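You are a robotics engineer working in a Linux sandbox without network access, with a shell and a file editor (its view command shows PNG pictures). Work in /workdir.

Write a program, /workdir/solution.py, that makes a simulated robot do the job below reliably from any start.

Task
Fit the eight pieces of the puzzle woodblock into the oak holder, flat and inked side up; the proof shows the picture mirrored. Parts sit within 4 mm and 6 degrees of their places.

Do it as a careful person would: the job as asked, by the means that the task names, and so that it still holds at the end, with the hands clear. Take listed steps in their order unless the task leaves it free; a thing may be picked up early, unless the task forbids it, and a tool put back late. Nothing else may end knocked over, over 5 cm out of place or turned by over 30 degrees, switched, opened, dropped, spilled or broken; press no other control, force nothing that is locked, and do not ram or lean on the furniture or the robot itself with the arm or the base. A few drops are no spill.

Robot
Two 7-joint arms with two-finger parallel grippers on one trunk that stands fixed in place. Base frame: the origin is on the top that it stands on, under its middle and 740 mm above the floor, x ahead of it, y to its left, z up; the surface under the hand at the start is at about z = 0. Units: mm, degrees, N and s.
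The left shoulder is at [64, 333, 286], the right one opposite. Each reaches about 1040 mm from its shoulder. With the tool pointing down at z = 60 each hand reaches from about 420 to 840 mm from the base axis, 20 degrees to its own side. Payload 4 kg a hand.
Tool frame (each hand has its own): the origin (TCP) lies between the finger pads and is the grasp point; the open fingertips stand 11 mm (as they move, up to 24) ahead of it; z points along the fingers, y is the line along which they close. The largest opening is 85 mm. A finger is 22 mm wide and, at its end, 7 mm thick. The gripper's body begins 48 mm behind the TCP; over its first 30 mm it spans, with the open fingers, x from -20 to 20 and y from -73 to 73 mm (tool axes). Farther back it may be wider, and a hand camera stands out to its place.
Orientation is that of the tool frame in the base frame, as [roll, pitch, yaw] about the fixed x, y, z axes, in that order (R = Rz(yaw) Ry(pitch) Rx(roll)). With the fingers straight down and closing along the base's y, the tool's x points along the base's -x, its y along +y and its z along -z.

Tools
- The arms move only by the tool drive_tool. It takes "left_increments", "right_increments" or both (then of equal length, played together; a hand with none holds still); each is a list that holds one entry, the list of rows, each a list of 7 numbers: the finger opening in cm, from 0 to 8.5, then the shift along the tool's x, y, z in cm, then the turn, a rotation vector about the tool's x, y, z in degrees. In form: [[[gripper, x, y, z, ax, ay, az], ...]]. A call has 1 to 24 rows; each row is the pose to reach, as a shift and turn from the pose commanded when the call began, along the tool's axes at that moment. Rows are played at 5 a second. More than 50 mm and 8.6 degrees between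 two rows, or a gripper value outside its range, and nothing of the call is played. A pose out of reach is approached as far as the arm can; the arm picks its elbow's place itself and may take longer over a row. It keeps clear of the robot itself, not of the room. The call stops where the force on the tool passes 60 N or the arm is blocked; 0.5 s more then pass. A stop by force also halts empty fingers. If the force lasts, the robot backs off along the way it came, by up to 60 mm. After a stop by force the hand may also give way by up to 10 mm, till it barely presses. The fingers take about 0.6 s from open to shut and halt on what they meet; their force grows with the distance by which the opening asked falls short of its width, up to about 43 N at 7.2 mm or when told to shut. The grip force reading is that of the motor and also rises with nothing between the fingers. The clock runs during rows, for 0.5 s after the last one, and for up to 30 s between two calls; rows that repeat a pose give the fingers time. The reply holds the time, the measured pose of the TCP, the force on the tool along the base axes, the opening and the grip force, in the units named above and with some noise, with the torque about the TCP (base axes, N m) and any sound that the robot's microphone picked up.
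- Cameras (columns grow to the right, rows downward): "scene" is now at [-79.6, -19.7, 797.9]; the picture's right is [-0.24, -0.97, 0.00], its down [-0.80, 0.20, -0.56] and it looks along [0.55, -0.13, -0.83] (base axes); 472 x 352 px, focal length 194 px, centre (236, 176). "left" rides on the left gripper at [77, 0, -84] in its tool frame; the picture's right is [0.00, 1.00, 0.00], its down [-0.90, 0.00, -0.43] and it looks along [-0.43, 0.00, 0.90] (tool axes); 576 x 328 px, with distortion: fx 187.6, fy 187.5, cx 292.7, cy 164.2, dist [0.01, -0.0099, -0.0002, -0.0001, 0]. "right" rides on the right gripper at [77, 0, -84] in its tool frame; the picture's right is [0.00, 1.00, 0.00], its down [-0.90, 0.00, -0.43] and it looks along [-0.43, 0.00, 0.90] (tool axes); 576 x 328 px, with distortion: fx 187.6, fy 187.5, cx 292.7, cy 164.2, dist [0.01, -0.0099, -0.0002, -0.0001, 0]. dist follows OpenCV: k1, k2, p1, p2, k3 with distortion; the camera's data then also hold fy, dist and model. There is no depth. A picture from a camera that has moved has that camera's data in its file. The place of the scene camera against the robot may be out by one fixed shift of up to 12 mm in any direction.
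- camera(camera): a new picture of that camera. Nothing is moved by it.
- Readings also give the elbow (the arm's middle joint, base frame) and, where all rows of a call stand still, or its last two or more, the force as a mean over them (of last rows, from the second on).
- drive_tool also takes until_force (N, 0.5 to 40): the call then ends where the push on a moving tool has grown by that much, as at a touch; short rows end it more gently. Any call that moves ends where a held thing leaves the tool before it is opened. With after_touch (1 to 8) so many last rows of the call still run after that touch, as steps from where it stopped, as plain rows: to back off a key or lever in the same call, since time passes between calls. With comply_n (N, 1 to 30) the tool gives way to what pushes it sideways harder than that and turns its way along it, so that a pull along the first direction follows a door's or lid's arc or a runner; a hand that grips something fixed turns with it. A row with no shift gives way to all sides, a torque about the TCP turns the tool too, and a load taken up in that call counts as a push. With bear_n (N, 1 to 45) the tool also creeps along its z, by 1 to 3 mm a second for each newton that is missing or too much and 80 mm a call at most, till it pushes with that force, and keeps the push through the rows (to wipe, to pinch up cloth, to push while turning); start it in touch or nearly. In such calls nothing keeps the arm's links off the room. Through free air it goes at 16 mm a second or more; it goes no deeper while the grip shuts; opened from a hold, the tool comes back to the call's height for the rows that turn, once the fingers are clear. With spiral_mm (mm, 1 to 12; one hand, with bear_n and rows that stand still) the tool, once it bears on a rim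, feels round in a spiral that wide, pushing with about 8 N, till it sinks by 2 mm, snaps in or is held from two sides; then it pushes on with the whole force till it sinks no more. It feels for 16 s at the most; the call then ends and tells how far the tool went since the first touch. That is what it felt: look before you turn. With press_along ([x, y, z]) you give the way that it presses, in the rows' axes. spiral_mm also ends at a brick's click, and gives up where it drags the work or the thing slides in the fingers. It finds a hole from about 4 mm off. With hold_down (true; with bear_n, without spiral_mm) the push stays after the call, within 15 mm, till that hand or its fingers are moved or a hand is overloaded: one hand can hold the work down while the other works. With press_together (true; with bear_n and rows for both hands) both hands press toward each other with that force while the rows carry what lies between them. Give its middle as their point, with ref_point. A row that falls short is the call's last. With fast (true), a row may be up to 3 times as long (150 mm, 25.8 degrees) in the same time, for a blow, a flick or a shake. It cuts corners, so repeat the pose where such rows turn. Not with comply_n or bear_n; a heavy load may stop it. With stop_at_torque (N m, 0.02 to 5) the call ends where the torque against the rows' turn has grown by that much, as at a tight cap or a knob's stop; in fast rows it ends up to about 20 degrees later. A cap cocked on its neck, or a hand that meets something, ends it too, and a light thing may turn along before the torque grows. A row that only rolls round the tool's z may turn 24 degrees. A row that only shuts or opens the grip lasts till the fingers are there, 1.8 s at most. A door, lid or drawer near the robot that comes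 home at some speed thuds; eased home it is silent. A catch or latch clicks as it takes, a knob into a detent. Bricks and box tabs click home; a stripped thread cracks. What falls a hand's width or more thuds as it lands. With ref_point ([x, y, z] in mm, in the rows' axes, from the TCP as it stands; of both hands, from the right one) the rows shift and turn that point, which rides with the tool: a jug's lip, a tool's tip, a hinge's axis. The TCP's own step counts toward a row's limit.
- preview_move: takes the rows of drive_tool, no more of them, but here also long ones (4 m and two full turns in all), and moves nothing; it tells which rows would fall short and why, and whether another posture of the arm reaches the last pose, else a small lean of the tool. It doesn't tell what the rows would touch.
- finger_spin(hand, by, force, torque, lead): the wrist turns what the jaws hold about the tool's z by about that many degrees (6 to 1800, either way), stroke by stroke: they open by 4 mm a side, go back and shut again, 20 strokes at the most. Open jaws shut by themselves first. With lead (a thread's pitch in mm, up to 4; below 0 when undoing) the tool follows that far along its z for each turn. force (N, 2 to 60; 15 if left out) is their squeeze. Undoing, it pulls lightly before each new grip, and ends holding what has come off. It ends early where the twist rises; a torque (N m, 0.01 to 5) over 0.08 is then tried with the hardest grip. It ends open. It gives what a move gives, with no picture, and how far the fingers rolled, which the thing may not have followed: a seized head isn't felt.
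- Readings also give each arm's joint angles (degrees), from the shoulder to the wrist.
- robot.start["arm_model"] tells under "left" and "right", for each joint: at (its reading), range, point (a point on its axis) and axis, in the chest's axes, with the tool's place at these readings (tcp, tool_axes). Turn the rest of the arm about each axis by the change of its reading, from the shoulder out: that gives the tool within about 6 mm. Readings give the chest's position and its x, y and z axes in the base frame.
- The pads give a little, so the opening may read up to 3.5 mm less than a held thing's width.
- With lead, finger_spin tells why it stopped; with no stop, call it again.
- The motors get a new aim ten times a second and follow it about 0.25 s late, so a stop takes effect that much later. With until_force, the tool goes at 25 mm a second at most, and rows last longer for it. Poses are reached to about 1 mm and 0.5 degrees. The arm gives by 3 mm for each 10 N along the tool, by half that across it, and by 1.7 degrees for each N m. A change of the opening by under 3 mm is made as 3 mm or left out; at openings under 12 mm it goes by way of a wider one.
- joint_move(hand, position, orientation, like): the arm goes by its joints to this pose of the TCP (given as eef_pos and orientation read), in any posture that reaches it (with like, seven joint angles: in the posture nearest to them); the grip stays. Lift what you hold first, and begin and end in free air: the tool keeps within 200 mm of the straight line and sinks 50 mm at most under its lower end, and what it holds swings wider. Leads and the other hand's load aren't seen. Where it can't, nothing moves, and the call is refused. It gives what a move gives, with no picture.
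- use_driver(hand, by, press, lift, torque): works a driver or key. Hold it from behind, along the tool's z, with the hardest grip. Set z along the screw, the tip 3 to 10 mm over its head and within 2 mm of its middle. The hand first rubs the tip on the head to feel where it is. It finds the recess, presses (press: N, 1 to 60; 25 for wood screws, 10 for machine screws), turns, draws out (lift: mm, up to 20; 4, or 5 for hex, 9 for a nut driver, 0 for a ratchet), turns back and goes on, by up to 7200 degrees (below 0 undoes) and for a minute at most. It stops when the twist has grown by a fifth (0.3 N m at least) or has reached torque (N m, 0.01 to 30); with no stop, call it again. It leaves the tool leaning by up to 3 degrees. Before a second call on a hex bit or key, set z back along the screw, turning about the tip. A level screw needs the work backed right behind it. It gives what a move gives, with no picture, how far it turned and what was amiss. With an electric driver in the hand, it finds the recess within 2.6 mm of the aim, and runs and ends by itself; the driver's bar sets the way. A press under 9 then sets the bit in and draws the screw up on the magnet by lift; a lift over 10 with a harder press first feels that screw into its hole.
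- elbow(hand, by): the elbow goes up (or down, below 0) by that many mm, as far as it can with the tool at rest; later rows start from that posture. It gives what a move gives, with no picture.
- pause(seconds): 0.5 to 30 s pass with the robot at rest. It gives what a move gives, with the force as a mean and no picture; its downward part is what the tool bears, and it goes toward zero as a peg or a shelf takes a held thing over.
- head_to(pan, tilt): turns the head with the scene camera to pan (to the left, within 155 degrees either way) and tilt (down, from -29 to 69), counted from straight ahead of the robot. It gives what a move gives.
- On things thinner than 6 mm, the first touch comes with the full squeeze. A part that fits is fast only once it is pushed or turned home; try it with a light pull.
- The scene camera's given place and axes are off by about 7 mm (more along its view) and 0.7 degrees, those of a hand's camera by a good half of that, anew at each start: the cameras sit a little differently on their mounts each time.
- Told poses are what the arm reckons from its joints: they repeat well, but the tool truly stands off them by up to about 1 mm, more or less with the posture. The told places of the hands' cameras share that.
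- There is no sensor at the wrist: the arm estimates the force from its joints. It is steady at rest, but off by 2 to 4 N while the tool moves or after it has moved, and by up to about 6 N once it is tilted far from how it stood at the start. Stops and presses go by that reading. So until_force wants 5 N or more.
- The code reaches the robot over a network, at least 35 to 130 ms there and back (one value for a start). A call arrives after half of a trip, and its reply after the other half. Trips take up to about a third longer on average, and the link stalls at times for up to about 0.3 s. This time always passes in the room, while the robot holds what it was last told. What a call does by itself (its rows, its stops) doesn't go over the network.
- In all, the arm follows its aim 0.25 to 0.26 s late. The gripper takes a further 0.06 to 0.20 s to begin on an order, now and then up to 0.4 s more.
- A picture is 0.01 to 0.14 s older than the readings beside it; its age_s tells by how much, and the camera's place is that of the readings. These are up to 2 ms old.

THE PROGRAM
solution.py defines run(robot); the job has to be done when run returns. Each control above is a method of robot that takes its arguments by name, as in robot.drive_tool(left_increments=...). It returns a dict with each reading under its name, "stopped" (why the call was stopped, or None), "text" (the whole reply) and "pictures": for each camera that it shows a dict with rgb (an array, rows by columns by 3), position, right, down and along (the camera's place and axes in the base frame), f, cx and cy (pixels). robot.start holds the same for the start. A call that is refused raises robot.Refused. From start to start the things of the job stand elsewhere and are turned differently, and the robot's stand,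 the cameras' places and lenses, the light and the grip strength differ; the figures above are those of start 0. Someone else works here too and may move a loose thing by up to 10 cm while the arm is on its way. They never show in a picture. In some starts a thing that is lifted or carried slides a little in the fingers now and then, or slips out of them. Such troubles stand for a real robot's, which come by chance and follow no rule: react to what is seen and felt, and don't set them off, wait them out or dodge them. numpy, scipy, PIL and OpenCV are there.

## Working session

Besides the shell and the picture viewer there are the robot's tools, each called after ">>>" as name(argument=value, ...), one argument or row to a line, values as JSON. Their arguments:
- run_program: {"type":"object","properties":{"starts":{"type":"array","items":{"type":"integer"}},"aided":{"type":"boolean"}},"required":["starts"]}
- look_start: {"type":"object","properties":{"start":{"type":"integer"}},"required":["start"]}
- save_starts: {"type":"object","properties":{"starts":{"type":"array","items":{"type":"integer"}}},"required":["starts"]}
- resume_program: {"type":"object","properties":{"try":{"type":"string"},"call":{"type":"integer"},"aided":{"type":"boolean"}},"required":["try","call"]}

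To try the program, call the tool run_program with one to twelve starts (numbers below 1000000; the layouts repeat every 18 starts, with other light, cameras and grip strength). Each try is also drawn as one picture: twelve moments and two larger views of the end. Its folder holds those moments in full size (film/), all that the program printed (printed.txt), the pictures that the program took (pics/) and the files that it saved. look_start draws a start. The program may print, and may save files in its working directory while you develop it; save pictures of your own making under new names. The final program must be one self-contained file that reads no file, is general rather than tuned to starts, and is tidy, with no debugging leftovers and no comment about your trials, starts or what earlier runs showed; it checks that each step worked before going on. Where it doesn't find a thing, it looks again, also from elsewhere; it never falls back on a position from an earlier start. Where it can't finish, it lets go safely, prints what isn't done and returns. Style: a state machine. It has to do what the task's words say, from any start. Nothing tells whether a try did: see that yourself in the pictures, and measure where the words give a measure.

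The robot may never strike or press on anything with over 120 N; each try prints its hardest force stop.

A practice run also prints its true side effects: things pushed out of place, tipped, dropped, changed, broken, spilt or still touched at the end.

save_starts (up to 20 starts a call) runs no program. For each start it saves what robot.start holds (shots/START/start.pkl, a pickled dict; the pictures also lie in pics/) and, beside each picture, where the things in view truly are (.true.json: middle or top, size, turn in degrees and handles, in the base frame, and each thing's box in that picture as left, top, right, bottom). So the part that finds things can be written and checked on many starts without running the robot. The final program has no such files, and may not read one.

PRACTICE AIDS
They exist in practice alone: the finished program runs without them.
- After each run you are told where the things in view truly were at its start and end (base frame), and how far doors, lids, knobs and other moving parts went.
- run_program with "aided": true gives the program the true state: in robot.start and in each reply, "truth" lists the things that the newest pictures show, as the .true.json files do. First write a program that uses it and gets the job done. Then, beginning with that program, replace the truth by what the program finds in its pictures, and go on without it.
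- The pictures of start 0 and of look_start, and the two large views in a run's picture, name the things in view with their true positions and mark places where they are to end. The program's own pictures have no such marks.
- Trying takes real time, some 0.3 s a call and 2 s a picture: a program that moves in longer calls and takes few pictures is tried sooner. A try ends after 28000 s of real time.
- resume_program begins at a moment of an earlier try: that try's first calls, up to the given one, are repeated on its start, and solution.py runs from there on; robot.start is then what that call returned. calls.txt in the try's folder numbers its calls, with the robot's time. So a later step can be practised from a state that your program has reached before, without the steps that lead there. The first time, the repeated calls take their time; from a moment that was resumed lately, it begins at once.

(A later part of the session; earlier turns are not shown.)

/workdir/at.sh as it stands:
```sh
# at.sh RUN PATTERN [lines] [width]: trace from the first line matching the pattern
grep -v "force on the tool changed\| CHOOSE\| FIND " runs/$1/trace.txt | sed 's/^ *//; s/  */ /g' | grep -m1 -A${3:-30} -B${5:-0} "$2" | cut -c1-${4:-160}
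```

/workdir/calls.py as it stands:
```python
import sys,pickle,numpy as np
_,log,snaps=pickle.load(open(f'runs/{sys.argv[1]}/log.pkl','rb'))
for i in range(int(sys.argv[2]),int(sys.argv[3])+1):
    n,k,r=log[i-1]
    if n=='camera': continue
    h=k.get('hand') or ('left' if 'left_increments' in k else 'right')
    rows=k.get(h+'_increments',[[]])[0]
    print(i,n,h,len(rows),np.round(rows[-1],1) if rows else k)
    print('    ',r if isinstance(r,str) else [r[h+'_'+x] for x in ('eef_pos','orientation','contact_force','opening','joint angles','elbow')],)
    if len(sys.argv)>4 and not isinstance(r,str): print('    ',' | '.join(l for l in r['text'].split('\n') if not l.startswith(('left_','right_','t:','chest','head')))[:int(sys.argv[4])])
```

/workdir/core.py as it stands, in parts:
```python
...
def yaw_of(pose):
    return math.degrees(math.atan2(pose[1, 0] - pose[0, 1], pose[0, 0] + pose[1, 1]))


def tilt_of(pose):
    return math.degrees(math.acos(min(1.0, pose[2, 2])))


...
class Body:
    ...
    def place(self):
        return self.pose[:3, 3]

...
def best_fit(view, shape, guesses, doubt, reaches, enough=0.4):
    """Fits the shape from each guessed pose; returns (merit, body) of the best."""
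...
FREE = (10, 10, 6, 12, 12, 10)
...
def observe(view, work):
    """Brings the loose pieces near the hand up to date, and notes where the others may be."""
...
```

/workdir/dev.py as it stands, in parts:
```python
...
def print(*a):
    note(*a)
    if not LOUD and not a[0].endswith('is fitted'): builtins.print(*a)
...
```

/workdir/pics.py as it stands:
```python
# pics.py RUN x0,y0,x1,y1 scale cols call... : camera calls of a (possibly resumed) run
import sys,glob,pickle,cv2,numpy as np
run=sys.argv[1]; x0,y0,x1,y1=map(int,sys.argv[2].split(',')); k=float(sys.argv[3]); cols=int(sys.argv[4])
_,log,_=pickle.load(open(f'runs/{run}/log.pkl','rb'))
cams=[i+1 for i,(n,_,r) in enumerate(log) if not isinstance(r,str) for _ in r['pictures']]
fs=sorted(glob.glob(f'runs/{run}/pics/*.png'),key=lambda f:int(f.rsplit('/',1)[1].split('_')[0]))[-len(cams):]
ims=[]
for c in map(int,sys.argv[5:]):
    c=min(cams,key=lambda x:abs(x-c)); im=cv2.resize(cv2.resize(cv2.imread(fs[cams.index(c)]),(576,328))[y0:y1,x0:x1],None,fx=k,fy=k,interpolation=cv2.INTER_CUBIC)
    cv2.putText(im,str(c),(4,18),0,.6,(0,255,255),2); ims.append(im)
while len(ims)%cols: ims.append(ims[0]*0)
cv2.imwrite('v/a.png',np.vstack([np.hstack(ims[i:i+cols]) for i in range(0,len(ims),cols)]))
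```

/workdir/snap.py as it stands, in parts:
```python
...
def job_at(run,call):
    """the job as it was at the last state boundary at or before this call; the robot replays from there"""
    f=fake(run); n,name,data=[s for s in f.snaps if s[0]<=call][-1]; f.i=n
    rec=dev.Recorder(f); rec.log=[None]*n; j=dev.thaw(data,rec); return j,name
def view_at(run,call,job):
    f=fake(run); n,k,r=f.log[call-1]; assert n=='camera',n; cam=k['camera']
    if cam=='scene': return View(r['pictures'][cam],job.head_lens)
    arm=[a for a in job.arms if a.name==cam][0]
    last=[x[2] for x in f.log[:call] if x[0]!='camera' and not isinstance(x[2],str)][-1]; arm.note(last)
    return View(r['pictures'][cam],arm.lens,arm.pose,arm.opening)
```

>>> run_program(
  starts=[54,63,64,65,66,67,68,69,70,71],
)

```text
start 54: the program ran to its end; ended at 371 s after 281 calls; force stops 0; side effects: none; picture: runs/028_start54/film.png
truly, at the start (base frame, mm): orange woodblock piece middle [261.0, 15.0, 9.0], turned 14.0 degrees; yellow woodblock piece middle [351.0, -79.0, 18.0], turned 115.0 degrees; pink woodblock piece middle [702.0, -367.0, 18.0], turned 62.0 degrees; green woodblock piece middle [264.0, -146.0, 18.0], turned -67.0 degrees; purple woodblock piece middle [634.0, -554.0, 18.0], turned 77.0 degrees; teal woodblock piece middle [424.0, -58.0, 18.0], turned -45.0 degrees; blue woodblock piece middle [554.0, -507.0, 18.0], turned 42.0 degrees; red woodblock piece middle [780.0, -538.0, 18.0], turned -124.0 degrees; woodblock proof middle [771.0, -205.0, 120.0], turned -45.0 degrees; woodblock work board middle [530.0, -304.0, 5.0], turned -45.0 degrees; oak block holder middle [516.0, -318.0, 16.0], turned -45.0 degrees; steel ruler middle [745.0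, 191.0, 3.0], turned 134.0 degrees; titanium white pail handle middle [517.0, 315.0, 105.0], turned to 126.0 degrees (shut -126.0, open 126.0); painted card cut-out middle [648.0, 249.0, 6.0], turned 149.0 degrees; painted card cut-out middle [651.0, 261.0, 5.0], turned 146.0 degrees; paint pail lid middle [474.0, 343.0, 171.0], turned 57.0 degrees
truly, at the end (base frame, mm): orange woodblock piece middle [536.0, -305.0, 23.0], turned -45.0 degrees; yellow woodblock piece middle [512.0, -255.0, 23.0], turned -45.0 degrees; pink woodblock piece middle [571.0, -319.0, 23.0], turned -45.0 degrees; green woodblock piece middle [497.0, -276.0, 23.0], turned -44.0 degrees; purple woodblock piece middle [557.0, -344.0, 23.0], turned -45.0 degrees; teal woodblock piece middle [500.0, -335.0, 23.0], turned -45.0 degrees; blue woodblock piece middle [505.0, -375.0, 23.0], turned -44.0 degrees; red woodblock piece middle [453.0, -318.0, 23.0], turned -45.0 degrees; paint jar lid middle [321.0, 530.0, 160.0], turned 69.0 degrees; paint jar middle [321.0, 530.0, 125.0], turned 69.0 degrees; paint jar lid middle [217.0, 473.0, 160.0], turned 69.0 degrees; paint jar lid middle [419.0, 592.0, 77.0], turned 60.0 degrees; paint jar lid middle [322.0, 530.0, 77.0], turned 60.0 degrees; paint pail lid middle [474.0, 343.0, 171.0], turned 57.0 degrees; paint jar middle [217.0, 473.0, 125.0], turned 69.0 degrees; paint jar middle [419.0, 592.0, 42.0], turned 60.0 degrees
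truly, parts that move: titanium white pail handle turns from -126 (shut) to 126 (open) degrees: 126 at the start, 126 to 126 on the way, 126 at the end
PICK blue: stopped in row 6 (right hand): the held thing left the tool; the commanded pose is now the measured one
PICK pink: stopped in row 6 (right hand): the held thing left the tool; the commanded pose is now the measured one
All eight pieces lie in the holder.

start 63: the program ran to its end; ended at 344 s after 259 calls; force stops 0; side effects: none; picture: runs/028_start63/film.png
truly, at the start (base frame, mm): orange woodblock piece middle [425.0, 611.0, 15.0], turned -50.0 degrees; yellow woodblock piece middle [366.0, 399.0, 18.0], turned -124.0 degrees; pink woodblock piece middle [375.0, 32.0, 18.0], turned -39.0 degrees; green woodblock piece middle [315.0, 529.0, 18.0], turned -92.0 degrees; purple woodblock piece middle [480.0, -115.0, 18.0], turned 158.0 degrees; teal woodblock piece middle [461.0, 384.0, 18.0], turned 94.0 degrees; blue woodblock piece middle [228.0, -73.0, 18.0], turned -15.0 degrees; red woodblock piece middle [368.0, -98.0, 18.0], turned -164.0 degrees; woodblock proof middle [600.0, 110.0, 120.0], turned -90.0 degrees; oak block holder middle [340.0, 210.0, 16.0], turned -90.0 degrees; woodblock work board middle [360.0, 210.0, 5.0], turned -90.0 degrees; paint pail lid middle [778.0, 707.0, 171.0], turned 12.0 degrees; titanium white pail handle middle [789.0, 657.0, 105.0], turned to 126.0 degrees (shut -126.0, open 126.0)
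truly, at the end (base frame, mm): orange woodblock piece middle [363.0, 206.0, 23.0], turned -90.0 degrees; yellow woodblock piece middle [382.0, 258.0, 23.0], turned -90.0 degrees; pink woodblock piece middle [379.0, 171.0, 23.0], turned -90.0 degrees; green woodblock piece middle [356.0, 253.0, 23.0], turned -90.0 degrees; purple woodblock piece middle [350.0, 163.0, 23.0], turned -90.0 degrees; teal woodblock piece middle [315.0, 210.0, 23.0], turned -90.0 degrees; blue woodblock piece middle [292.0, 178.0, 23.0], turned -90.0 degrees; red woodblock piece middle [295.0, 255.0, 23.0], turned -90.0 degrees
truly, parts that move: titanium white pail handle turns from -126 (shut) to 126 (open) degrees: 126 at the start, 126 to 126 on the way, 126 at the end
All eight pieces lie in the holder.

start 64: the program ran to its end; ended at 637 s after 470 calls; force stops 0; side effects: none; picture: runs/028_start64/film.png
truly, at the start (base frame, mm): orange woodblock piece middle [416.0, 102.0, 18.0], turned 169.0 degrees; yellow woodblock piece middle [250.0, 252.0, 18.0], turned -146.0 degrees; pink woodblock piece middle [394.0, -142.0, 18.0], turned 81.0 degrees; green woodblock piece middle [226.0, 389.0, 18.0], turned -37.0 degrees; purple woodblock piece middle [278.0, -316.0, 18.0], turned -35.0 degrees; teal woodblock piece middle [352.0, 448.0, 18.0], turned 92.0 degrees; blue woodblock piece middle [181.0, -180.0, 18.0], turned 157.0 degrees; red woodblock piece middle [463.0, -280.0, 15.0], turned -16.0 degrees; woodblock proof middle [550.0, -40.0, 120.0], turned -90.0 degrees; oak block holder middle [290.0, 60.0, 16.0], turned -90.0 degrees; woodblock work board middle [310.0, 60.0, 5.0], turned -90.0 degrees
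truly, at the end (base frame, mm): orange woodblock piece middle [313.0, 56.0, 23.0], turned -89.0 degrees; yellow woodblock piece middle [332.0, 108.0, 23.0], turned -90.0 degrees; pink woodblock piece middle [329.0, 21.0, 23.0], turned -90.0 degrees; green woodblock piece middle [305.0, 103.0, 23.0], turned -88.0 degrees; purple woodblock piece middle [301.0, 13.0, 23.0], turned -90.0 degrees; teal woodblock piece middle [266.0, 60.0, 23.0], turned -90.0 degrees; blue woodblock piece middle [242.0, 28.0, 23.0], turned -89.0 degrees; red woodblock piece middle [245.0, 105.0, 23.0], turned -90.0 degrees; paint pail lid middle [728.0, 557.0, 171.0], turned 12.0 degrees; paint jar lid middle [638.0, 831.0, 160.0], turned 24.0 degrees; titanium white pail handle middle [738.0, 507.0, 105.0], turned to 126.0 degrees (shut -126.0, open 126.0); paint jar middle [638.0, 831.0, 125.0], turned 24.0 degrees; paint pail middle [728.0, 557.0, 88.0], turned 12.0 degrees
truly, parts that move: titanium white pail handle turns from -126 (shut) to 126 (open) degrees: 126 at the start, 126 to 126 on the way, 126 at the end
CARRY red: stopped in row 8 (right hand): the held thing left the tool; the commanded pose is now the measured one
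PICK red: stopped in row 6 (right hand): the held thing left the tool; the commanded pose is now the measured one
CARRY pink: stopped in row 23 (left hand): the held thing left the tool; the commanded pose is now the measured one
VERIFY green: the piece is not seated
VERIFY green: the piece is not seated
CARRY teal: stopped in row 11 (left hand): the held thing left the tool; the commanded pose is now the measured one
yellow is out of place
All eight pieces lie in the holder.

start 65: the program ran to its end; ended at 375 s after 285 calls; force stops 0; side effects: none; picture: runs/028_start65/film.png
truly, at the start (base frame, mm): orange woodblock piece middle [251.0, -13.0, 18.0], turned -169.0 degrees; yellow woodblock piece middle [289.0, -214.0, 18.0], turned 134.0 degrees; pink woodblock piece middle [641.0, -407.0, 18.0], turned -37.0 degrees; green woodblock piece middle [149.0, -91.0, 18.0], turned 161.0 degrees; purple woodblock piece middle [798.0, -498.0, 18.0], turned 43.0 degrees; teal woodblock piece middle [404.0, -99.0, 18.0], turned 49.0 degrees; blue woodblock piece middle [585.0, -628.0, 17.0], turned 15.0 degrees; red woodblock piece middle [502.0, -504.0, 18.0], turned -8.0 degrees; woodblock proof middle [700.0, -205.0, 120.0], turned -45.0 degrees; steel ruler middle [675.0, 191.0, 3.0], turned 134.0 degrees; oak block holder middle [445.0, -318.0, 16.0], turned -45.0 degrees; painted card cut-out middle [578.0, 249.0, 6.0], turned 149.0 degrees; titanium white pail handle middle [447.0, 315.0, 105.0], turned to 126.0 degrees (shut -126.0, open 126.0); painted card cut-out middle [580.0, 261.0, 5.0], turned 146.0 degrees; woodblock work board middle [460.0, -304.0, 5.0], turned -45.0 degrees; paint pail lid middle [404.0, 343.0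, 171.0], turned 57.0 degrees
truly, at the end (base frame, mm): orange woodblock piece middle [465.0, -305.0, 23.0], turned -45.0 degrees; yellow woodblock piece middle [441.0, -255.0, 23.0], turned -45.0 degrees; pink woodblock piece middle [501.0, -319.0, 23.0], turned -45.0 degrees; green woodblock piece middle [426.0, -276.0, 23.0], turned -45.0 degrees; purple woodblock piece middle [486.0, -345.0, 23.0], turned -46.0 degrees; teal woodblock piece middle [428.0, -335.0, 23.0], turned -46.0 degrees; blue woodblock piece middle [434.0, -375.0, 23.0], turned -45.0 degrees; red woodblock piece middle [382.0, -318.0, 23.0], turned -45.0 degrees; paint jar lid middle [250.0, 530.0, 160.0], turned 69.0 degrees; paint jar middle [250.0, 530.0, 125.0], turned 69.0 degrees; paint jar lid middle [349.0, 592.0, 77.0], turned 60.0 degrees; paint pail lid middle [404.0, 343.0, 171.0], turned 57.0 degrees; paint jar lid middle [251.0, 530.0, 77.0], turned 60.0 degrees; paint jar middle [349.0, 592.0, 42.0], turned 60.0 degrees; paint jar lid middle [146.0, 473.0, 160.0], turned 69.0 degrees; paint jar middle [251.0, 530.0, 42.0], turned 60.0 degrees
truly, parts that move: titanium white pail handle turns from -126 (shut) to 126 (open) degrees: 126 at the start, 126 to 126 on the way, 126 at the end
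All eight pieces lie in the holder.

start 66: the program ran to its end; ended at 736 s after 470 calls; force stops 0; side effects: none; picture: runs/028_start66/film.png
truly, at the start (base frame, mm): orange woodblock piece middle [352.0, 571.0, 18.0], turned -97.0 degrees; yellow woodblock piece middle [250.0, 422.0, 18.0], turned 154.0 degrees; pink woodblock piece middle [338.0, -5.0, 18.0], turned -127.0 degrees; green woodblock piece middle [180.0, 557.0, 18.0], turned 49.0 degrees; purple woodblock piece middle [242.0, -84.0, 18.0], turned 73.0 degrees; teal woodblock piece middle [372.0, 410.0, 18.0], turned 80.0 degrees; blue woodblock piece middle [156.0, 46.0, 18.0], turned -14.0 degrees; red woodblock piece middle [161.0, -94.0, 18.0], turned -68.0 degrees; woodblock proof middle [500.0, 110.0, 120.0], turned -90.0 degrees; paint pail lid middle [678.0, 707.0, 171.0], turned 12.0 degrees; titanium white pail handle middle [689.0, 657.0, 105.0], turned to 126.0 degrees (shut -126.0, open 126.0); oak block holder middle [240.0, 210.0, 16.0], turned -90.0 degrees; woodblock work board middle [260.0, 210.0, 5.0], turned -90.0 degrees; paint pail middle [678.0, 707.0, 88.0], turned 12.0 degrees; painted card cut-out middle [735.0, 518.0, 6.0], turned 104.0 degrees; painted card cut-out middle [745.0, 524.0, 5.0], turned 101.0 degrees
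truly, at the end (base frame, mm): orange woodblock piece middle [263.0, 206.0, 23.0], turned -89.0 degrees; yellow woodblock piece middle [282.0, 258.0, 23.0], turned -90.0 degrees; pink woodblock piece middle [279.0, 171.0, 23.0], turned -90.0 degrees; green woodblock piece middle [256.0, 253.0, 23.0], turned -90.0 degrees; purple woodblock piece middle [250.0, 163.0, 23.0], turned -89.0 degrees; teal woodblock piece middle [215.0, 211.0, 23.0], turned -90.0 degrees; blue woodblock piece middle [192.0, 178.0, 23.0], turned -90.0 degrees; red woodblock piece middle [195.0, 255.0, 23.0], turned -90.0 degrees; paint pail lid middle [678.0, 707.0, 171.0], turned 12.0 degrees; titanium white pail handle middle [689.0, 657.0, 105.0], turned to 126.0 degrees (shut -126.0, open 126.0); paint pail middle [678.0, 707.0, 88.0], turned 12.0 degrees
truly, parts that move: titanium white pail handle turns from -126 (shut) to 126 (open) degrees: 126 at the start, 126 to 126 on the way, 126 at the end
All eight pieces lie in the holder.

start 67: the program ran to its end; ended at 421 s after 297 calls; force stops 0; side effects: none; picture: runs/028_start67/film.png
truly, at the start (base frame, mm): orange woodblock piece middle [296.0, 518.0, 14.0], turned 116.0 degrees; yellow woodblock piece middle [241.0, 333.0, 18.0], turned -118.0 degrees; pink woodblock piece middle [181.0, -107.0, 18.0], turned 0.0 degrees; purple woodblock piece middle [234.0, -262.0, 18.0], turned 163.0 degrees; teal woodblock piece middle [359.0, 359.0, 18.0], turned -90.0 degrees; blue woodblock piece middle [136.0, -45.0, 18.0], turned -7.0 degrees; red woodblock piece middle [382.0, -238.0, 18.0], turned 178.0 degrees; woodblock proof middle [500.0, 10.0, 120.0], turned -90.0 degrees; woodblock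 work board middle [260.0, 110.0, 5.0], turned -90.0 degrees; oak block holder middle [240.0, 110.0, 16.0], turned -90.0 degrees; titanium white pail handle middle [688.0, 557.0, 105.0], turned to 126.0 degrees (shut -126.0, open 126.0); paint pail lid middle [678.0, 607.0, 171.0], turned 12.0 degrees; painted card cut-out middle [735.0, 418.0, 6.0], turned 104.0 degrees; steel ruler middle [762.0, 308.0, 3.0], turned 89.0 degrees; painted card cut-out middle [745.0, 424.0, 5.0], turned 101.0 degrees; painted card cut-out middle [740.0, 428.0, 4.0], turned 93.0 degrees
truly, at the end (base frame, mm): orange woodblock piece middle [263.0, 107.0, 23.0], turned -89.0 degrees; yellow woodblock piece middle [281.0, 158.0, 23.0], turned -90.0 degrees; pink woodblock piece middle [279.0, 72.0, 23.0], turned -90.0 degrees; green woodblock piece middle [255.0, 154.0, 23.0], turned -89.0 degrees; purple woodblock piece middle [250.0, 63.0, 23.0], turned -90.0 degrees; teal woodblock piece middle [216.0, 110.0, 23.0], turned -90.0 degrees; blue woodblock piece middle [192.0, 78.0, 23.0], turned -90.0 degrees; red woodblock piece middle [195.0, 155.0, 23.0], turned -90.0 degrees; paint pail lid middle [678.0, 607.0, 171.0], turned 12.0 degrees; titanium white pail handle middle [688.0, 557.0, 105.0], turned to 126.0 degrees (shut -126.0, open 126.0); paint pail middle [678.0, 607.0, 88.0], turned 12.0 degrees; paint jar lid middle [588.0, 881.0, 160.0], turned 24.0 degrees; paint jar middle [588.0, 881.0, 125.0], turned 24.0 degrees
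truly, parts that move: titanium white pail handle turns from -126 (shut) to 126 (open) degrees: 126 at the start, 126 to 126 on the way, 126 at the end
All eight pieces lie in the holder.

start 68: the program ran to its end; ended at 572 s after 395 calls; force stops 0; side effects: none; picture: runs/028_start68/film.png
truly, at the start (base frame, mm): orange woodblock piece middle [219.0, 513.0, 15.0], turned 118.0 degrees; yellow woodblock piece middle [316.0, 299.0, 18.0], turned -124.0 degrees; pink woodblock piece middle [388.0, -91.0, 18.0], turned -86.0 degrees; green woodblock piece middle [233.0, 410.0, 18.0], turned -112.0 degrees; purple woodblock piece middle [356.0, -265.0, 18.0], turned -87.0 degrees; teal woodblock piece middle [349.0, 486.0, 18.0], turned -84.0 degrees; blue woodblock piece middle [185.0, -178.0, 18.0], turned 104.0 degrees; red woodblock piece middle [461.0, -262.0, 15.0], turned 71.0 degrees; woodblock proof middle [550.0, 10.0, 120.0], turned -90.0 degrees; oak block holder middle [290.0, 110.0, 16.0], turned -90.0 degrees; woodblock work board middle [310.0, 110.0, 5.0], turned -90.0 degrees
truly, at the end (base frame, mm): orange woodblock piece middle [313.0, 105.0, 23.0], turned -90.0 degrees; yellow woodblock piece middle [332.0, 158.0, 23.0], turned -90.0 degrees; pink woodblock piece middle [329.0, 71.0, 23.0], turned -90.0 degrees; green woodblock piece middle [306.0, 154.0, 23.0], turned -89.0 degrees; purple woodblock piece middle [300.0, 64.0, 23.0], turned -89.0 degrees; teal woodblock piece middle [266.0, 110.0, 23.0], turned -90.0 degrees; blue woodblock piece middle [242.0, 78.0, 23.0], turned -90.0 degrees; red woodblock piece middle [245.0, 155.0, 23.0], turned -90.0 degrees; paint pail lid middle [728.0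, 607.0, 171.0], turned 12.0 degrees; titanium white pail handle middle [739.0, 557.0, 105.0], turned to 126.0 degrees (shut -126.0, open 126.0); paint pail middle [728.0, 607.0, 88.0], turned 12.0 degrees; paint jar lid middle [638.0, 881.0, 160.0], turned 24.0 degrees
truly, parts that move: titanium white pail handle turns from -126 (shut) to 126 (open) degrees: 126 at the start, 126 to 126 on the way, 126 at the end
PICK blue: stopped in row 5 (left hand): the held thing left the tool; the commanded pose is now the measured one
PICK blue: stopped in row 6 (left hand): the held thing left the tool; the commanded pose is now the measured one
All eight pieces lie in the holder.

start 69: the program ran to its end; ended at 567 s after 385 calls; force stops 0; side effects: none; picture: runs/028_start69/film.png
truly, at the start (base frame, mm): orange woodblock piece middle [335.0, 670.0, 9.0], turned 9.0 degrees; yellow woodblock piece middle [317.0, 375.0, 18.0], turned 159.0 degrees; pink woodblock piece middle [415.0, 8.0, 18.0], turned -82.0 degrees; green woodblock piece middle [290.0, 537.0, 18.0], turned 159.0 degrees; purple woodblock piece middle [424.0, -194.0, 16.0], turned 107.0 degrees; teal woodblock piece middle [459.0, 459.0, 18.0], turned -90.0 degrees; blue woodblock piece middle [243.0, -56.0, 18.0], turned 53.0 degrees; red woodblock piece middle [428.0, -89.0, 18.0], turned 6.0 degrees; woodblock proof middle [600.0, 110.0, 120.0], turned -90.0 degrees; oak block holder middle [340.0, 210.0, 16.0], turned -90.0 degrees; woodblock work board middle [360.0, 210.0, 5.0], turned -90.0 degrees
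truly, at the end (base frame, mm): orange woodblock piece middle [363.0, 205.0, 23.0], turned -89.0 degrees; yellow woodblock piece middle [382.0, 258.0, 23.0], turned -90.0 degrees; pink woodblock piece middle [379.0, 171.0, 23.0], turned -90.0 degrees; green woodblock piece middle [357.0, 253.0, 23.0], turned -89.0 degrees; purple woodblock piece middle [350.0, 164.0, 23.0], turned -89.0 degrees; teal woodblock piece middle [316.0, 210.0, 23.0], turned -90.0 degrees; blue woodblock piece middle [292.0, 178.0, 23.0], turned -90.0 degrees; red woodblock piece middle [295.0, 255.0, 23.0], turned -90.0 degrees
truly, parts that move: titanium white pail handle turns from -126 (shut) to 126 (open) degrees: 126 at the start, 126 to 126 on the way, 126 at the end
PICK yellow: the piece has moved
All eight pieces lie in the holder.

start 70: the program ran to its end; ended at 484 s after 330 calls; force stops 0; side effects: none; picture: runs/028_start70/film.png
truly, at the start (base frame, mm): orange woodblock piece middle [283.0, 270.0, 18.0], turned -37.0 degrees; yellow woodblock piece middle [172.0, 304.0, 18.0], turned -157.0 degrees; pink woodblock piece middle [211.0, -97.0, 18.0], turned 18.0 degrees; green woodblock piece middle [208.0, 480.0, 18.0], turned 4.0 degrees; purple woodblock piece middle [275.0, -276.0, 18.0], turned -143.0 degrees; teal woodblock piece middle [323.0, 424.0, 18.0], turned -93.0 degrees; blue woodblock piece middle [113.0, -233.0, 17.0], turned 5.0 degrees; red woodblock piece middle [411.0, -245.0, 14.0], turned -45.0 degrees; woodblock proof middle [500.0, 10.0, 120.0], turned -90.0 degrees; woodblock work board middle [260.0, 110.0, 5.0], turned -90.0 degrees; oak block holder middle [240.0, 110.0, 16.0], turned -90.0 degrees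; carved lino sheet middle [850.0, 126.0, 2.0], turned 91.0 degrees; steel ruler middle [762.0, 308.0, 3.0], turned 89.0 degrees
truly, at the end (base frame, mm): orange woodblock piece middle [263.0, 106.0, 23.0], turned -90.0 degrees; yellow woodblock piece middle [282.0, 158.0, 23.0], turned -89.0 degrees; pink woodblock piece middle [279.0, 71.0, 23.0], turned -90.0 degrees; green woodblock piece middle [256.0, 153.0, 23.0], turned -90.0 degrees; purple woodblock piece middle [250.0, 63.0, 23.0], turned -90.0 degrees; teal woodblock piece middle [217.0, 111.0, 23.0], turned -90.0 degrees; blue woodblock piece middle [192.0, 78.0, 23.0], turned -90.0 degrees; red woodblock piece middle [195.0, 155.0, 23.0], turned -90.0 degrees; paint pail lid middle [678.0, 607.0, 171.0], turned 12.0 degrees; titanium white pail handle middle [688.0, 557.0, 105.0], turned to 126.0 degrees (shut -126.0, open 126.0); paint pail middle [678.0, 607.0, 88.0], turned 12.0 degrees; paint jar lid middle [588.0, 881.0, 160.0], turned 24.0 degrees; paint jar middle [588.0, 881.0, 125.0], turned 24.0 degrees
truly, parts that move: titanium white pail handle turns from -126 (shut) to 126 (open) degrees: 126 at the start, 126 to 126 on the way, 126 at the end
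All eight pieces lie in the holder.

start 71: the program ran to its end; ended at 382 s after 279 calls; force stops 0; side effects: none; picture: runs/028_start71/film.png
truly, at the start (base frame, mm): orange woodblock piece middle [269.0, -23.0, 18.0], turned 71.0 degrees; yellow woodblock piece middle [270.0, -233.0, 18.0], turned -105.0 degrees; pink woodblock piece middle [626.0, -369.0, 18.0], turned -137.0 degrees; green woodblock piece middle [174.0, -86.0, 18.0], turned 110.0 degrees; purple woodblock piece middle [616.0, -606.0, 18.0], turned 90.0 degrees; teal woodblock piece middle [338.0, -73.0, 18.0], turned -135.0 degrees; blue woodblock piece middle [512.0, -512.0, 18.0], turned 155.0 degrees; red woodblock piece middle [737.0, -570.0, 20.0], turned 105.0 degrees; oak block holder middle [445.0, -318.0, 16.0], turned -45.0 degrees; woodblock work board middle [460.0, -304.0, 5.0], turned -45.0 degrees; woodblock proof middle [700.0, -205.0, 120.0], turned -45.0 degrees
truly, at the end (base frame, mm): orange woodblock piece middle [465.0, -305.0, 23.0], turned -45.0 degrees; yellow woodblock piece middle [441.0, -254.0, 23.0], turned -45.0 degrees; pink woodblock piece middle [501.0, -319.0, 23.0], turned -45.0 degrees; green woodblock piece middle [426.0, -276.0, 23.0], turned -45.0 degrees; purple woodblock piece middle [486.0, -345.0, 23.0], turned -46.0 degrees; teal woodblock piece middle [429.0, -335.0, 23.0], turned -46.0 degrees; blue woodblock piece middle [434.0, -375.0, 23.0], turned -44.0 degrees; red woodblock piece middle [382.0, -318.0, 23.0], turned -45.0 degrees; paint jar lid middle [250.0, 530.0, 160.0], turned 69.0 degrees; paint jar middle [250.0, 530.0, 125.0], turned 69.0 degrees; paint jar lid middle [349.0, 592.0, 77.0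], turned 60.0 degrees; paint pail lid middle [404.0, 343.0, 171.0], turned 57.0 degrees; paint jar lid middle [251.0, 530.0, 77.0], turned 60.0 degrees; paint jar middle [349.0, 592.0, 42.0], turned 60.0 degrees; paint jar lid middle [146.0, 473.0, 160.0], turned 69.0 degrees; paint jar middle [251.0, 530.0, 42.0], turned 60.0 degrees
truly, parts that move: titanium white pail handle turns from -126 (shut) to 126 (open) degrees: 126 at the start, 126 to 126 on the way, 126 at the end
All eight pieces lie in the holder.
```

```bash
cd /workdir; grep -n "green" runs/028_start64/trace.txt | head -1; awk '/PICK green/{f=1} f' runs/028_start64/trace.txt | grep -v "stop: stopped in row .*force on the tool" | cut -c1-190 | awk '/green is fitted/{print; exit} {print}' | head -80; sh at.sh 028_start64 "yellow is out of place" 22 330 3
```

```text
162:      #205 observe green(217.3 390.5 27.0 yaw -36.9 tilt 0.0) yellow(256.5 246.9 27.0 yaw -146.1 tilt 0.0)
#271 t=380 PICK green right
      #271 best_grasp cost 15.0 left lean -30 roll 0 w 45.2 at [6.88 4.55] fits False twist -5
      #275 observe green(215.6 391.7 27.0 yaw -37.0 tilt 0.0) teal(349.3 457.1 27.8 yaw 91.7 tilt 6.0)
      #277 feel left 0.0 z 37.9
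#281 t=396 SET_ASIDE green left
      #283 feel left 11.5 z 38.2
#286 t=405 CHOOSE green left
#286 t=405 PICK green left
      #286 best_grasp cost 4.5 right lean 0 roll 0 w 45.2 at [-4.    4.55] fits True twist 70
      #292 observe green(263.5 307.7 27.0 yaw -37.1 tilt 0.0) teal(349.4 457.6 26.7 yaw 91.4 tilt 6.6)
      #294 feel left 0.0 z 40.3
#298 t=425 CARRY green right
#299 t=428 INSERT green right
      #300 see_over_holder at [ 0.24 -0.61  0.16] entry [ 2.86 -6.01 -0.08] clear 1.22 of 3.84 bottom 41.8..42.2 inhand [0.4 0.4 1.8] [ 0.2 -0.1 -0. ]
      #302 see_over_holder at [ 3.01 -5.5   0.22] entry [ 2.91 -5.47 -0.11] clear 3.71 of 3.89 bottom 35.3..35.5 inhand [-0.2  0.4  1.8] [ 0.4 -0.1 -0. ]
      #303 feel left 21.9 z 66.4
      #304 see_over_holder at [ 2.6  -5.67  0.14] entry [ 2.94 -5.15 -0.11] clear 3.58 of 3.86 bottom 34.2..34.5 inhand [-0.2  0.6  1.8] [ 0.5 -0.2 -0. ]
      #306 see_over_holder at [ 3.05 -5.57  0.16] entry [ 2.98 -5.04 -0.09] clear 4.03 of 3.90 bottom 38.5..39.1 inhand [0.4 0.5 1.8] [ 0.5 -0.1  0.1]
      #308 see_over_holder at [ 2.97 -5.65 -0.37] entry [ 3.03 -5.01 -0.08] clear 3.87 of 3.94 bottom 35.6..35.8 inhand [0.3 0.4 1.8] [ 0.6 -0.2  0.1]
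      #309 feel left 23.0 z 66.3
      #310 see_over_holder at [ 2.57 -5.57 -0.43] entry [ 3.07 -4.93 -0.08] clear 3.46 of 3.98 bottom 34.6..34.9 inhand [-0.3  0.4  1.8] [ 0.6 -0.2  0. ]
      #312 see_over_holder at [ 2.79 -5.77 -0.43] entry [ 3.13 -4.93 -0.07] clear 3.68 of 4.00 bottom 38.8..39.0 inhand [0.1 0.4 1.8] [ 0.7 -0.2  0. ]
      #314 see_over_holder at [ 2.82 -4.58  0.06] entry [ 3.13 -4.89 -0.07] clear 3.82 of 3.99 bottom 34.8..35.2 inhand [0.2 0.1 1.8] [ 0.8 -0.1  0. ]
      #315 feel left 23.3 z 66.5
      #316 see_over_holder at [ 2.7  -4.52  0.  ] entry [ 3.12 -4.83 -0.09] clear 3.69 of 3.93 bottom 34.7..35.1 inhand [0.1 0.2 1.8] [ 0.9 -0.1  0. ]
#319 t=444 VERIFY green right
      #320 best_fit green n1 r8 merit 0.64 (285.7 106.2 32.0 yaw -88.1 tilt 0.0)
      #320 best_fit green n1 r8 merit 0.69 (284.8 106.0 33.0 yaw -88.7 tilt 14.1)
      #320 see_in_holder merit 0.97 [  6.25 -19.59   1.94] z 22.6..47.6 felt False holder (291.3 59.3 23.0 yaw -89.9 tilt 0.0)
VERIFY green: the piece is not seated
#320 t=444 RECOVER green right
#320 t=444 CHOOSE green right
#320 t=444 PICK green right
      #320 best_grasp none
      #320 take_anyhow False of 108 False
#320 t=444 PRESS green right
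      #323 feel left 16.3 z 67.3
#331 t=461 VERIFY green right
      #332 best_fit green n1 r8 merit 0.58 (297.8 106.8 32.0 yaw -92.1 tilt 0.0)
      #332 see_in_holder merit 0.98 [ 1.16 -6.13 -1.88] z 26.7..50.5 felt False holder (291.5 59.3 23.0 yaw -90.0 tilt 0.0)
VERIFY green: the piece is not seated
#332 t=461 RECOVER green right
#332 t=461 CHOOSE green right
#332 t=461 PICK green right
      #332 best_grasp none
      #332 take_anyhow False of 120 False
#332 t=461 PRESS green right
      #335 feel left 15.5 z 66.5
#343 t=477 VERIFY green right
      #344 see_in_holder merit 0.99 [ 1.5  -2.93  0.92] z 32.0..32.0 felt False holder (291.2 59.2 23.0 yaw -89.9 tilt 0.0)
#344 t=477 PRESS green right
      #347 feel left 3.9 z 54.9
#353 t=489 VERIFY green right
      #354 see_in_holder merit 0.96 [-0.01  1.09  1.3 ] z 32.0..32.0 felt True holder (291.3 59.2 23.0 yaw -90.0 tilt 0.0)
green is fitted
teal is fitted
#428 t=585 INSPECT None left
#432 examine red 0.98 [-0.3 0.1 -0. ] blu 0.94 [0.1 0.5 0.7] pin 0.94 [ 0.2 0.3 -0. ] yel 0.07 [ 1.8 1.9 -0.5] ora 0.98 [0.3 0.8 1.2] gre 0.88 [0.4 0. 0.5] pur 0.97 [0.3 0.7 0. ] tea 0.96 [-0. 0.2 0.1]
yellow is out of place
#434 observe yellow(360.9 106.3 39.6 yaw -69.0 tilt 2.5)
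#434 t=592 PICK yellow left
#434 best_grasp cost 2.6 left lean 0 roll 0 w 28.9 at [-9. 2.82] fits True twist -29
#436 observe yellow(361.4 105.9 42.9 yaw -69.4 tilt 1.2)
#438 feel left 0.0 z 58.7
#442 t=602 CARRY yellow left
#443 t=604 INSERT yellow left
#444 see_over_holder at [-0.6 0.29 0.01] entry [0.06 0.05 0.41] clear 0.33 of 0.74 bottom 42.8..43.1 inhand [ 0.1 0.4 -0. ] [-0.1 0.1 0. ]
#446 see_over_holder at [-0.08 -0.46 0.13] entry [ 0.06 -0.03 0.45] clear 0.30 of 0.70 bottom 34.5..34.7 inhand [ 0. 0.5 -0. ] [-0.2 0.2 0.1]
#448 see_over_holder at [ 0.28 -0.23 0.53] entry [ 0.09 -0.04 0.41] clear 0.51 of 0.71 bottom 35.1..35.6 inhand [ 0.1 0.9 -0. ] [-0.3 0.2 0.1]
#449 feel left 8.7 z 55.5
#450 see_over_holder at [ 0.23 -0.15 0.92] entry [ 0.04 -0.18 0.5 ] clear 0.66 of 0.66 bottom 19.6..21.8 inhand [0.2 0.7 0.2] [-0.2 1.5 0.4]
#453 t=614 VERIFY yellow left
#454 see_in_holder merit 0.96 [-0.63 0.24 0.11] z 32.0..32.0 felt False holder (290.6 59.8 23.0 yaw -89.9 tilt 0.0)
#454 t=614 PRESS yellow left
#457 feel left 4.8 z 55.8
#463 t=626 VERIFY yellow left
#464 see_in_holder merit 0.96 [-0.75 0.18 0.14] z 32.0..32.0 felt True holder (291.0 59.8 23.0 yaw -89.8 tilt 0.0)
yellow is fitted
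#464 t=626 INSPECT None left
#468 examine red 0.98 [-0.3 -0. 0.1] blu 0.93 [0.2 0.4 0.8] pin 0.95 [0.4 0.4 0. ] ora 0.92 [0.3 0.9 0.8] gre 0.94 [ 1. -0.3 0.5] pur 0.98 [0.4 0.7 0. ] tea 0.95 [0.1 0.2 0.2] yel 0.95 [-0.6 0.7 0.4]
#468 t=630 FINISH None left
```

```bash
cd /workdir && cat > t18.py <<'E'
from snap import *
from builtins import print
run='026_start56'
for c in (139,145,147):
    job,_=job_at(run,c-1); v=view_at(run,c,job); seen=observe(v,job.work)
    b=job.work.loose.get('orange'); print(c,seen,b and (b.place.round(1),round(yaw_of(b.pose)),round(tilt_of(b.pose))), b and best_fit(v,b.shape,[b.pose],FREE,(0,))[0])
E
export OMP_NUM_THREADS=1; python t18.py
```

```text
139 {'orange', 'teal'} (array([362.7, 513.3,  26.4]), 115, 17) 0.9273703790480091
145 {'green', 'orange', 'teal'} (array([364. , 511.8,  26.9]), 114, 13) 0.9893167967437416
147 {'orange', 'teal'} (array([365.4, 513.1,  26.6]), 113, 16) 0.9829490415511593
```

```bash
cd /workdir && python calls.py 028_start64 301 303 300; python calls.py 028_start64 309 309 300; python calls.py 028_start64 315 319 300; awk '/^green is fitted/{f=1} f' runs/028_start64/trace.txt | grep -v "stop: stopped in row .*force on the tool" | cut -c1-170 | awk '/INSPECT/{print; exit} {print}' | grep -vE "CHOOSE|best_grasp"
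```

```text
301 drive_tool right 4 [ 0.  -0.3 -0.5  0.7  0.4 -0.1  0.2]
     [[299.9, 111.7, 67.4], [-179.6, 0.1, 90.1], [0.9, 1.1, -1.0], 45.2, [60.5, 42.0, -1.0, 92.8, 0.5, 45.4, 28.5], [203.0, -88.0, 599.2]]
     right joints allow a turn about the tool's z of: [250.0, -190.0]
303 drive_tool right 12 [ 0.   0.   0.   2.4  0.  -0.   0. ]
     [[299.6, 111.9, 66.4], [-179.9, 0.0, 90.0], [1.8, 1.3, -1.2], 45.2, [60.8, 42.0, -0.9, 93.1, 0.7, 44.9, 28.1], [201.9, -86.9, 598.9]]
     right joints allow a turn about the tool's z of: [250.0, -190.0] | stopped in row 4 (right hand): the force on the tool changed by as much as was asked; the commanded pose now lies on the row's line, as far along as the tool got
309 drive_tool right 13 [ 0.  -0.   0.   2.4 -0.   0.  -0. ]
     [[299.9, 112.0, 66.3], [-179.6, -0.1, 89.5], [1.4, 2.9, 0.2], 45.2, [60.4, 42.0, -1.1, 93.1, 0.4, 45.0, 28.0], [204.0, -88.0, 597.8]]
     right joints allow a turn about the tool's z of: [250.0, -190.0] | stopped in row 3 (right hand): the force on the tool changed by as much as was asked; the commanded pose now lies on the row's line, as far along as the tool got
315 drive_tool right 12 [ 0.  -0.   0.   2.3 -0.   0.  -0. ]
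     [[301.2, 112.1, 66.5], [-179.6, -0.1, 90.0], [0.4, 0.8, -0.2], 45.2, [60.1, 42.1, -1.4, 92.9, 0.7, 45.1, 28.4], [205.0, -87.9, 598.1]]
     right joints allow a turn about the tool's z of: [250.0, -190.0] | stopped in row 4 (right hand): the force on the tool changed by as much as was asked; the commanded pose now lies on the row's line, as far along as the tool got
317 drive_tool right 1 [ 5.4 -0.  -0.  -0.  -0.   0.  -0. ]
     [[301.1, 112.1, 66.5], [-179.1, -0.1, 90.0], [0.6, 2.5, -1.1], 54.0, [59.7, 42.2, -1.7, 92.6, 0.4, 45.5, 28.8], [207.0, -89.1, 597.1]]
     right joints allow a turn about the tool's z of: [250.0, -190.0]
318 drive_tool right 4 [ 5.4  0.  -0.  -1.4 -0.   0.  -0. ]
     [[301.0, 112.0, 80.7], [-179.1, -0.1, 90.0], [1.2, 2.5, -1.7], 54.0, [59.6, 40.9, -1.8, 92.1, 0.5, 47.4, 28.7], [204.0, -95.0, 604.1]]
     right joints allow a turn about the tool's z of: [250.0, -190.0]
319 drive_tool right 5 [ 8.5  0.  -0.1 -5.  -0.   0.  -0. ]
     [[301.5, 111.8, 130.6], [-179.1, -0.1, 90.0], [0.4, 0.5, -0.7], 85.2, [59.3, 36.6, -2.2, 89.3, 0.6, 54.5, 28.6], [193.0, -117.0, 623.9]]
     right joints allow a turn about the tool's z of: [250.0, -190.0]
green is fitted
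#354 t=489 PICK purple right
      #359 observe purple(283.7 -323.6 27.0 yaw -35.1 tilt 0.0)
      #361 feel left 0.0 z 44.5
#365 t=509 CARRY purple left
#367 t=514 INSERT purple left
      #368 see_over_holder at [ 1.59  0.73 -0.11] entry [-2.92 -7.01  0.78] clear -0.62 of 2.88 bottom 44.6..44.6 inhand [-1.7  0.1 -1.3] [ 0.4 -0.3 -0.1]
      #370 see_over_holder at [-3.31 -6.84  0.76] entry [-2.93 -7.13  0.77] clear 2.43 of 2.88 bottom 34.9..35.1 inhand [-1.8  0.5 -1.3] [ 0.4 -0.1 -0.2]
      #371 feel left 8.5 z 55.3
      #372 see_over_holder at [-2.5  -7.42  0.65] entry [-2.92 -6.97  0.77] clear 3.38 of 2.89 bottom 18.9..19.1 inhand [-1.9  0.5 -1.3] [ 0.4 -0.2 -0.2]
#375 t=523 VERIFY purple left
      #376 see_in_holder merit 0.99 [-2.91 -8.62 -0.33] z 32.0..32.0 felt False holder (290.4 60.7 23.0 yaw -89.9 tilt 0.0)
#376 t=523 PRESS purple left
      #379 feel left 4.9 z 55.9
#385 t=535 VERIFY purple left
      #386 see_in_holder merit 0.98 [ 0.59  0.96 -0.15] z 32.0..32.0 felt True holder (290.6 60.7 23.0 yaw -89.9 tilt 0.0)
purple is fitted
#386 t=535 PICK teal left
      #389 observe teal(349.0 458.7 27.1 yaw 91.8 tilt 6.4)
      #391 feel left 0.0 z 44.1
#395 t=548 CARRY teal left
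      #396 stop: stopped in row 11 (left hand): the held thing left the tool; the commanded pose is now the
CARRY teal: stopped in row 11 (left hand): the held thing left the tool; the commanded pose is now the measured one
#396 t=551 RECOVER teal left
#398 t=552 FIND teal left
      #400 observe teal(359.4 310.5 27.0 yaw 27.7 tilt 0.0)
#400 t=554 FIND teal left
#400 t=554 PICK teal left
      #402 observe teal(359.6 310.4 27.0 yaw 27.7 tilt 0.0)
      #404 feel left 0.0 z 45.4
#408 t=561 CARRY teal left
#409 t=565 INSERT teal left
      #410 see_over_holder at [-0.74  0.16  0.19] entry [-0.15  0.87  0.41] clear 0.07 of 0.78 bottom 43.6..43.9 inhand [-0.3  0.5 -0.3] [-0.1  0.1 -0.1]
      #412 see_over_holder at [-0.78  1.26  0.2 ] entry [-0.17  0.84  0.4 ] clear 0.19 of 0.67 bottom 34.8..35.0 inhand [ 0.1  0.8 -0.1] [-0.2  0.2 -0.1]
      #414 see_over_holder at [-0.02  1.27  0.19] entry [-0.18  0.81  0.38] clear 0.56 of 0.64 bottom 35.9..36.1 inhand [-0.4  0.6  0. ] [-0.3  0.3 -0. ]
      #415 feel left 8.8 z 56.0
      #416 see_over_holder at [0.24 0.7  0.27] entry [-0.16  0.76  0.35] clear 0.46 of 0.72 bottom 19.6..19.8 inhand [-0.3  0.8  0.1] [-0.3  0.3 -0. ]
#419 t=576 VERIFY teal left
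      #420 see_in_holder merit 0.95 [0.48 0.85 0.3 ] z 32.0..32.0 felt False holder (290.7 60.2 23.0 yaw -90.0 tilt 0.0)
#420 t=576 PRESS teal left
      #423 feel left 4.8 z 55.8
#427 t=585 VERIFY teal left
      #428 see_in_holder merit 0.94 [0.08 0.43 0.2 ] z 32.0..32.0 felt True holder (290.3 60.2 23.0 yaw -89.9 tilt 0.0)
teal is fitted
#428 t=585 INSPECT None left
```

```bash
cd /workdir && python pics.py 028_start64 0,0,576,328 0.9 3 304 320 332 354 370 380 395 410 428 && echo ok
```

```text
ok
```

View /workdir/v/a.png

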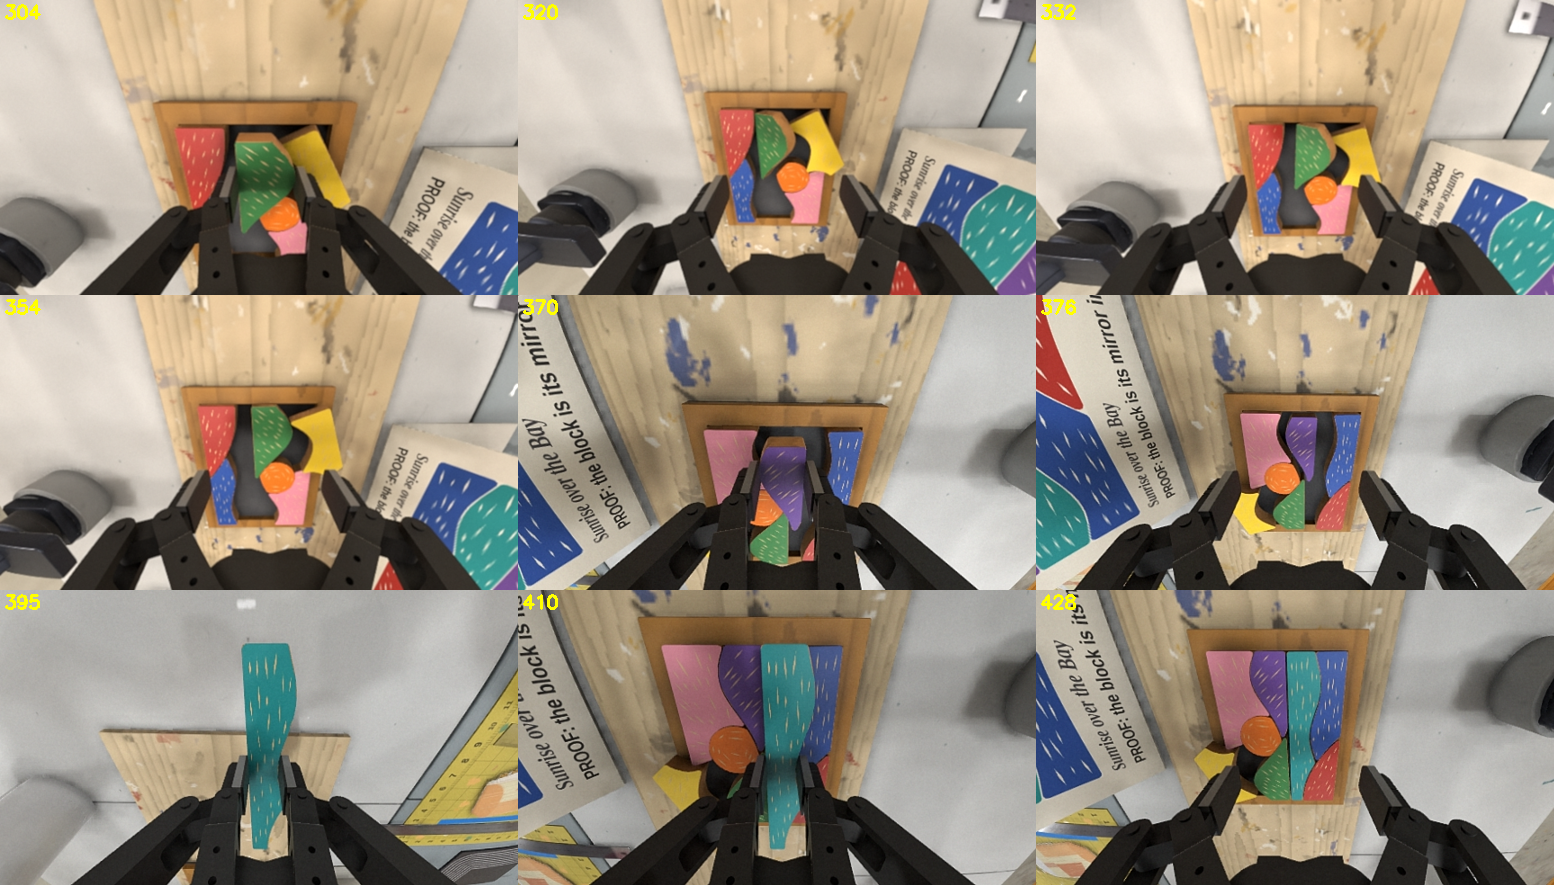

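```bash
cd /workdir && awk '/PRESS yellow/{f=1} f' runs/028_start64/trace.txt | cut -c1-190 | awk '/PICK green/{print; exit} {print}' | grep -vE "CHOOSE|force on the tool"; python pics.py 028_start64 0,0,576,328 0.9 3 232 240 246 250 255 262 271 292 300 && echo ok
```

```text
#222 t=312 PRESS yellow right
      #225 feel left 3.8 z 54.8
#231 t=326 VERIFY yellow right
      #232 see_in_holder merit 0.99 [-0.24  0.36  0.74] z 32.0..32.0 felt True holder (290.8 59.1 23.0 yaw -90.0 tilt 0.0)
yellow is fitted
#232 t=326 PICK orange right
      #232 best_grasp cost 2.8 right lean 0 roll 0 w 43.5 at [-0.23  0.66] fits True twist 137
      #235 observe orange(416.5 100.8 27.0 yaw 169.4 tilt 0.0)
      #237 feel left 0.0 z 41.8
#241 t=338 CARRY orange right
#244 t=348 INSERT orange right
      #245 see_over_holder at [-1.77 -0.07  0.12] entry [ -1.37 -11.56   0.07] clear -0.72 of 2.50 bottom 43.7..43.8 inhand [-0.6 -0.6  0.3] [0.2 0.3 0.3]
      #247 see_over_holder at [ -0.9  -12.01  -0.02] entry [ -1.54 -11.21   0.12] clear 2.17 of 2.50 bottom 34.6..34.6 inhand [-0.6 -0.4  0.4] [0.2 0.4 0.1]
      #248 feel left 0.0 z 47.8
      #249 see_over_holder at [ -0.71 -11.2   -0.17] entry [ -1.53 -10.49  -0.1 ] clear 1.76 of 2.43 bottom 14.3..14.3 inhand [-0.3 -0.4  0.4] [0.2 0.5 0.3]
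#252 t=358 VERIFY orange right
      #253 see_in_holder merit 0.98 [ -0.18 -11.68  -0.57] z 32.0..32.0 felt False holder (291.0 58.7 23.0 yaw -90.0 tilt 0.0)
#253 t=358 PRESS orange right
      #256 feel left 3.9 z 54.9
#261 t=369 VERIFY orange right
      #262 see_in_holder merit 0.97 [ 0.38 -2.   -0.05] z 32.0..32.0 felt True holder (291.1 58.6 23.0 yaw -90.1 tilt 0.0)
#262 t=369 PRESS orange right
      #265 feel left 4.1 z 55.1
#270 t=380 VERIFY orange right
      #271 see_in_holder merit 0.97 [-0.61  0.64 -0.05] z 32.0..32.0 felt True holder (291.1 58.5 23.0 yaw -90.1 tilt 0.0)
orange is fitted
#271 t=380 PICK green right
ok
```

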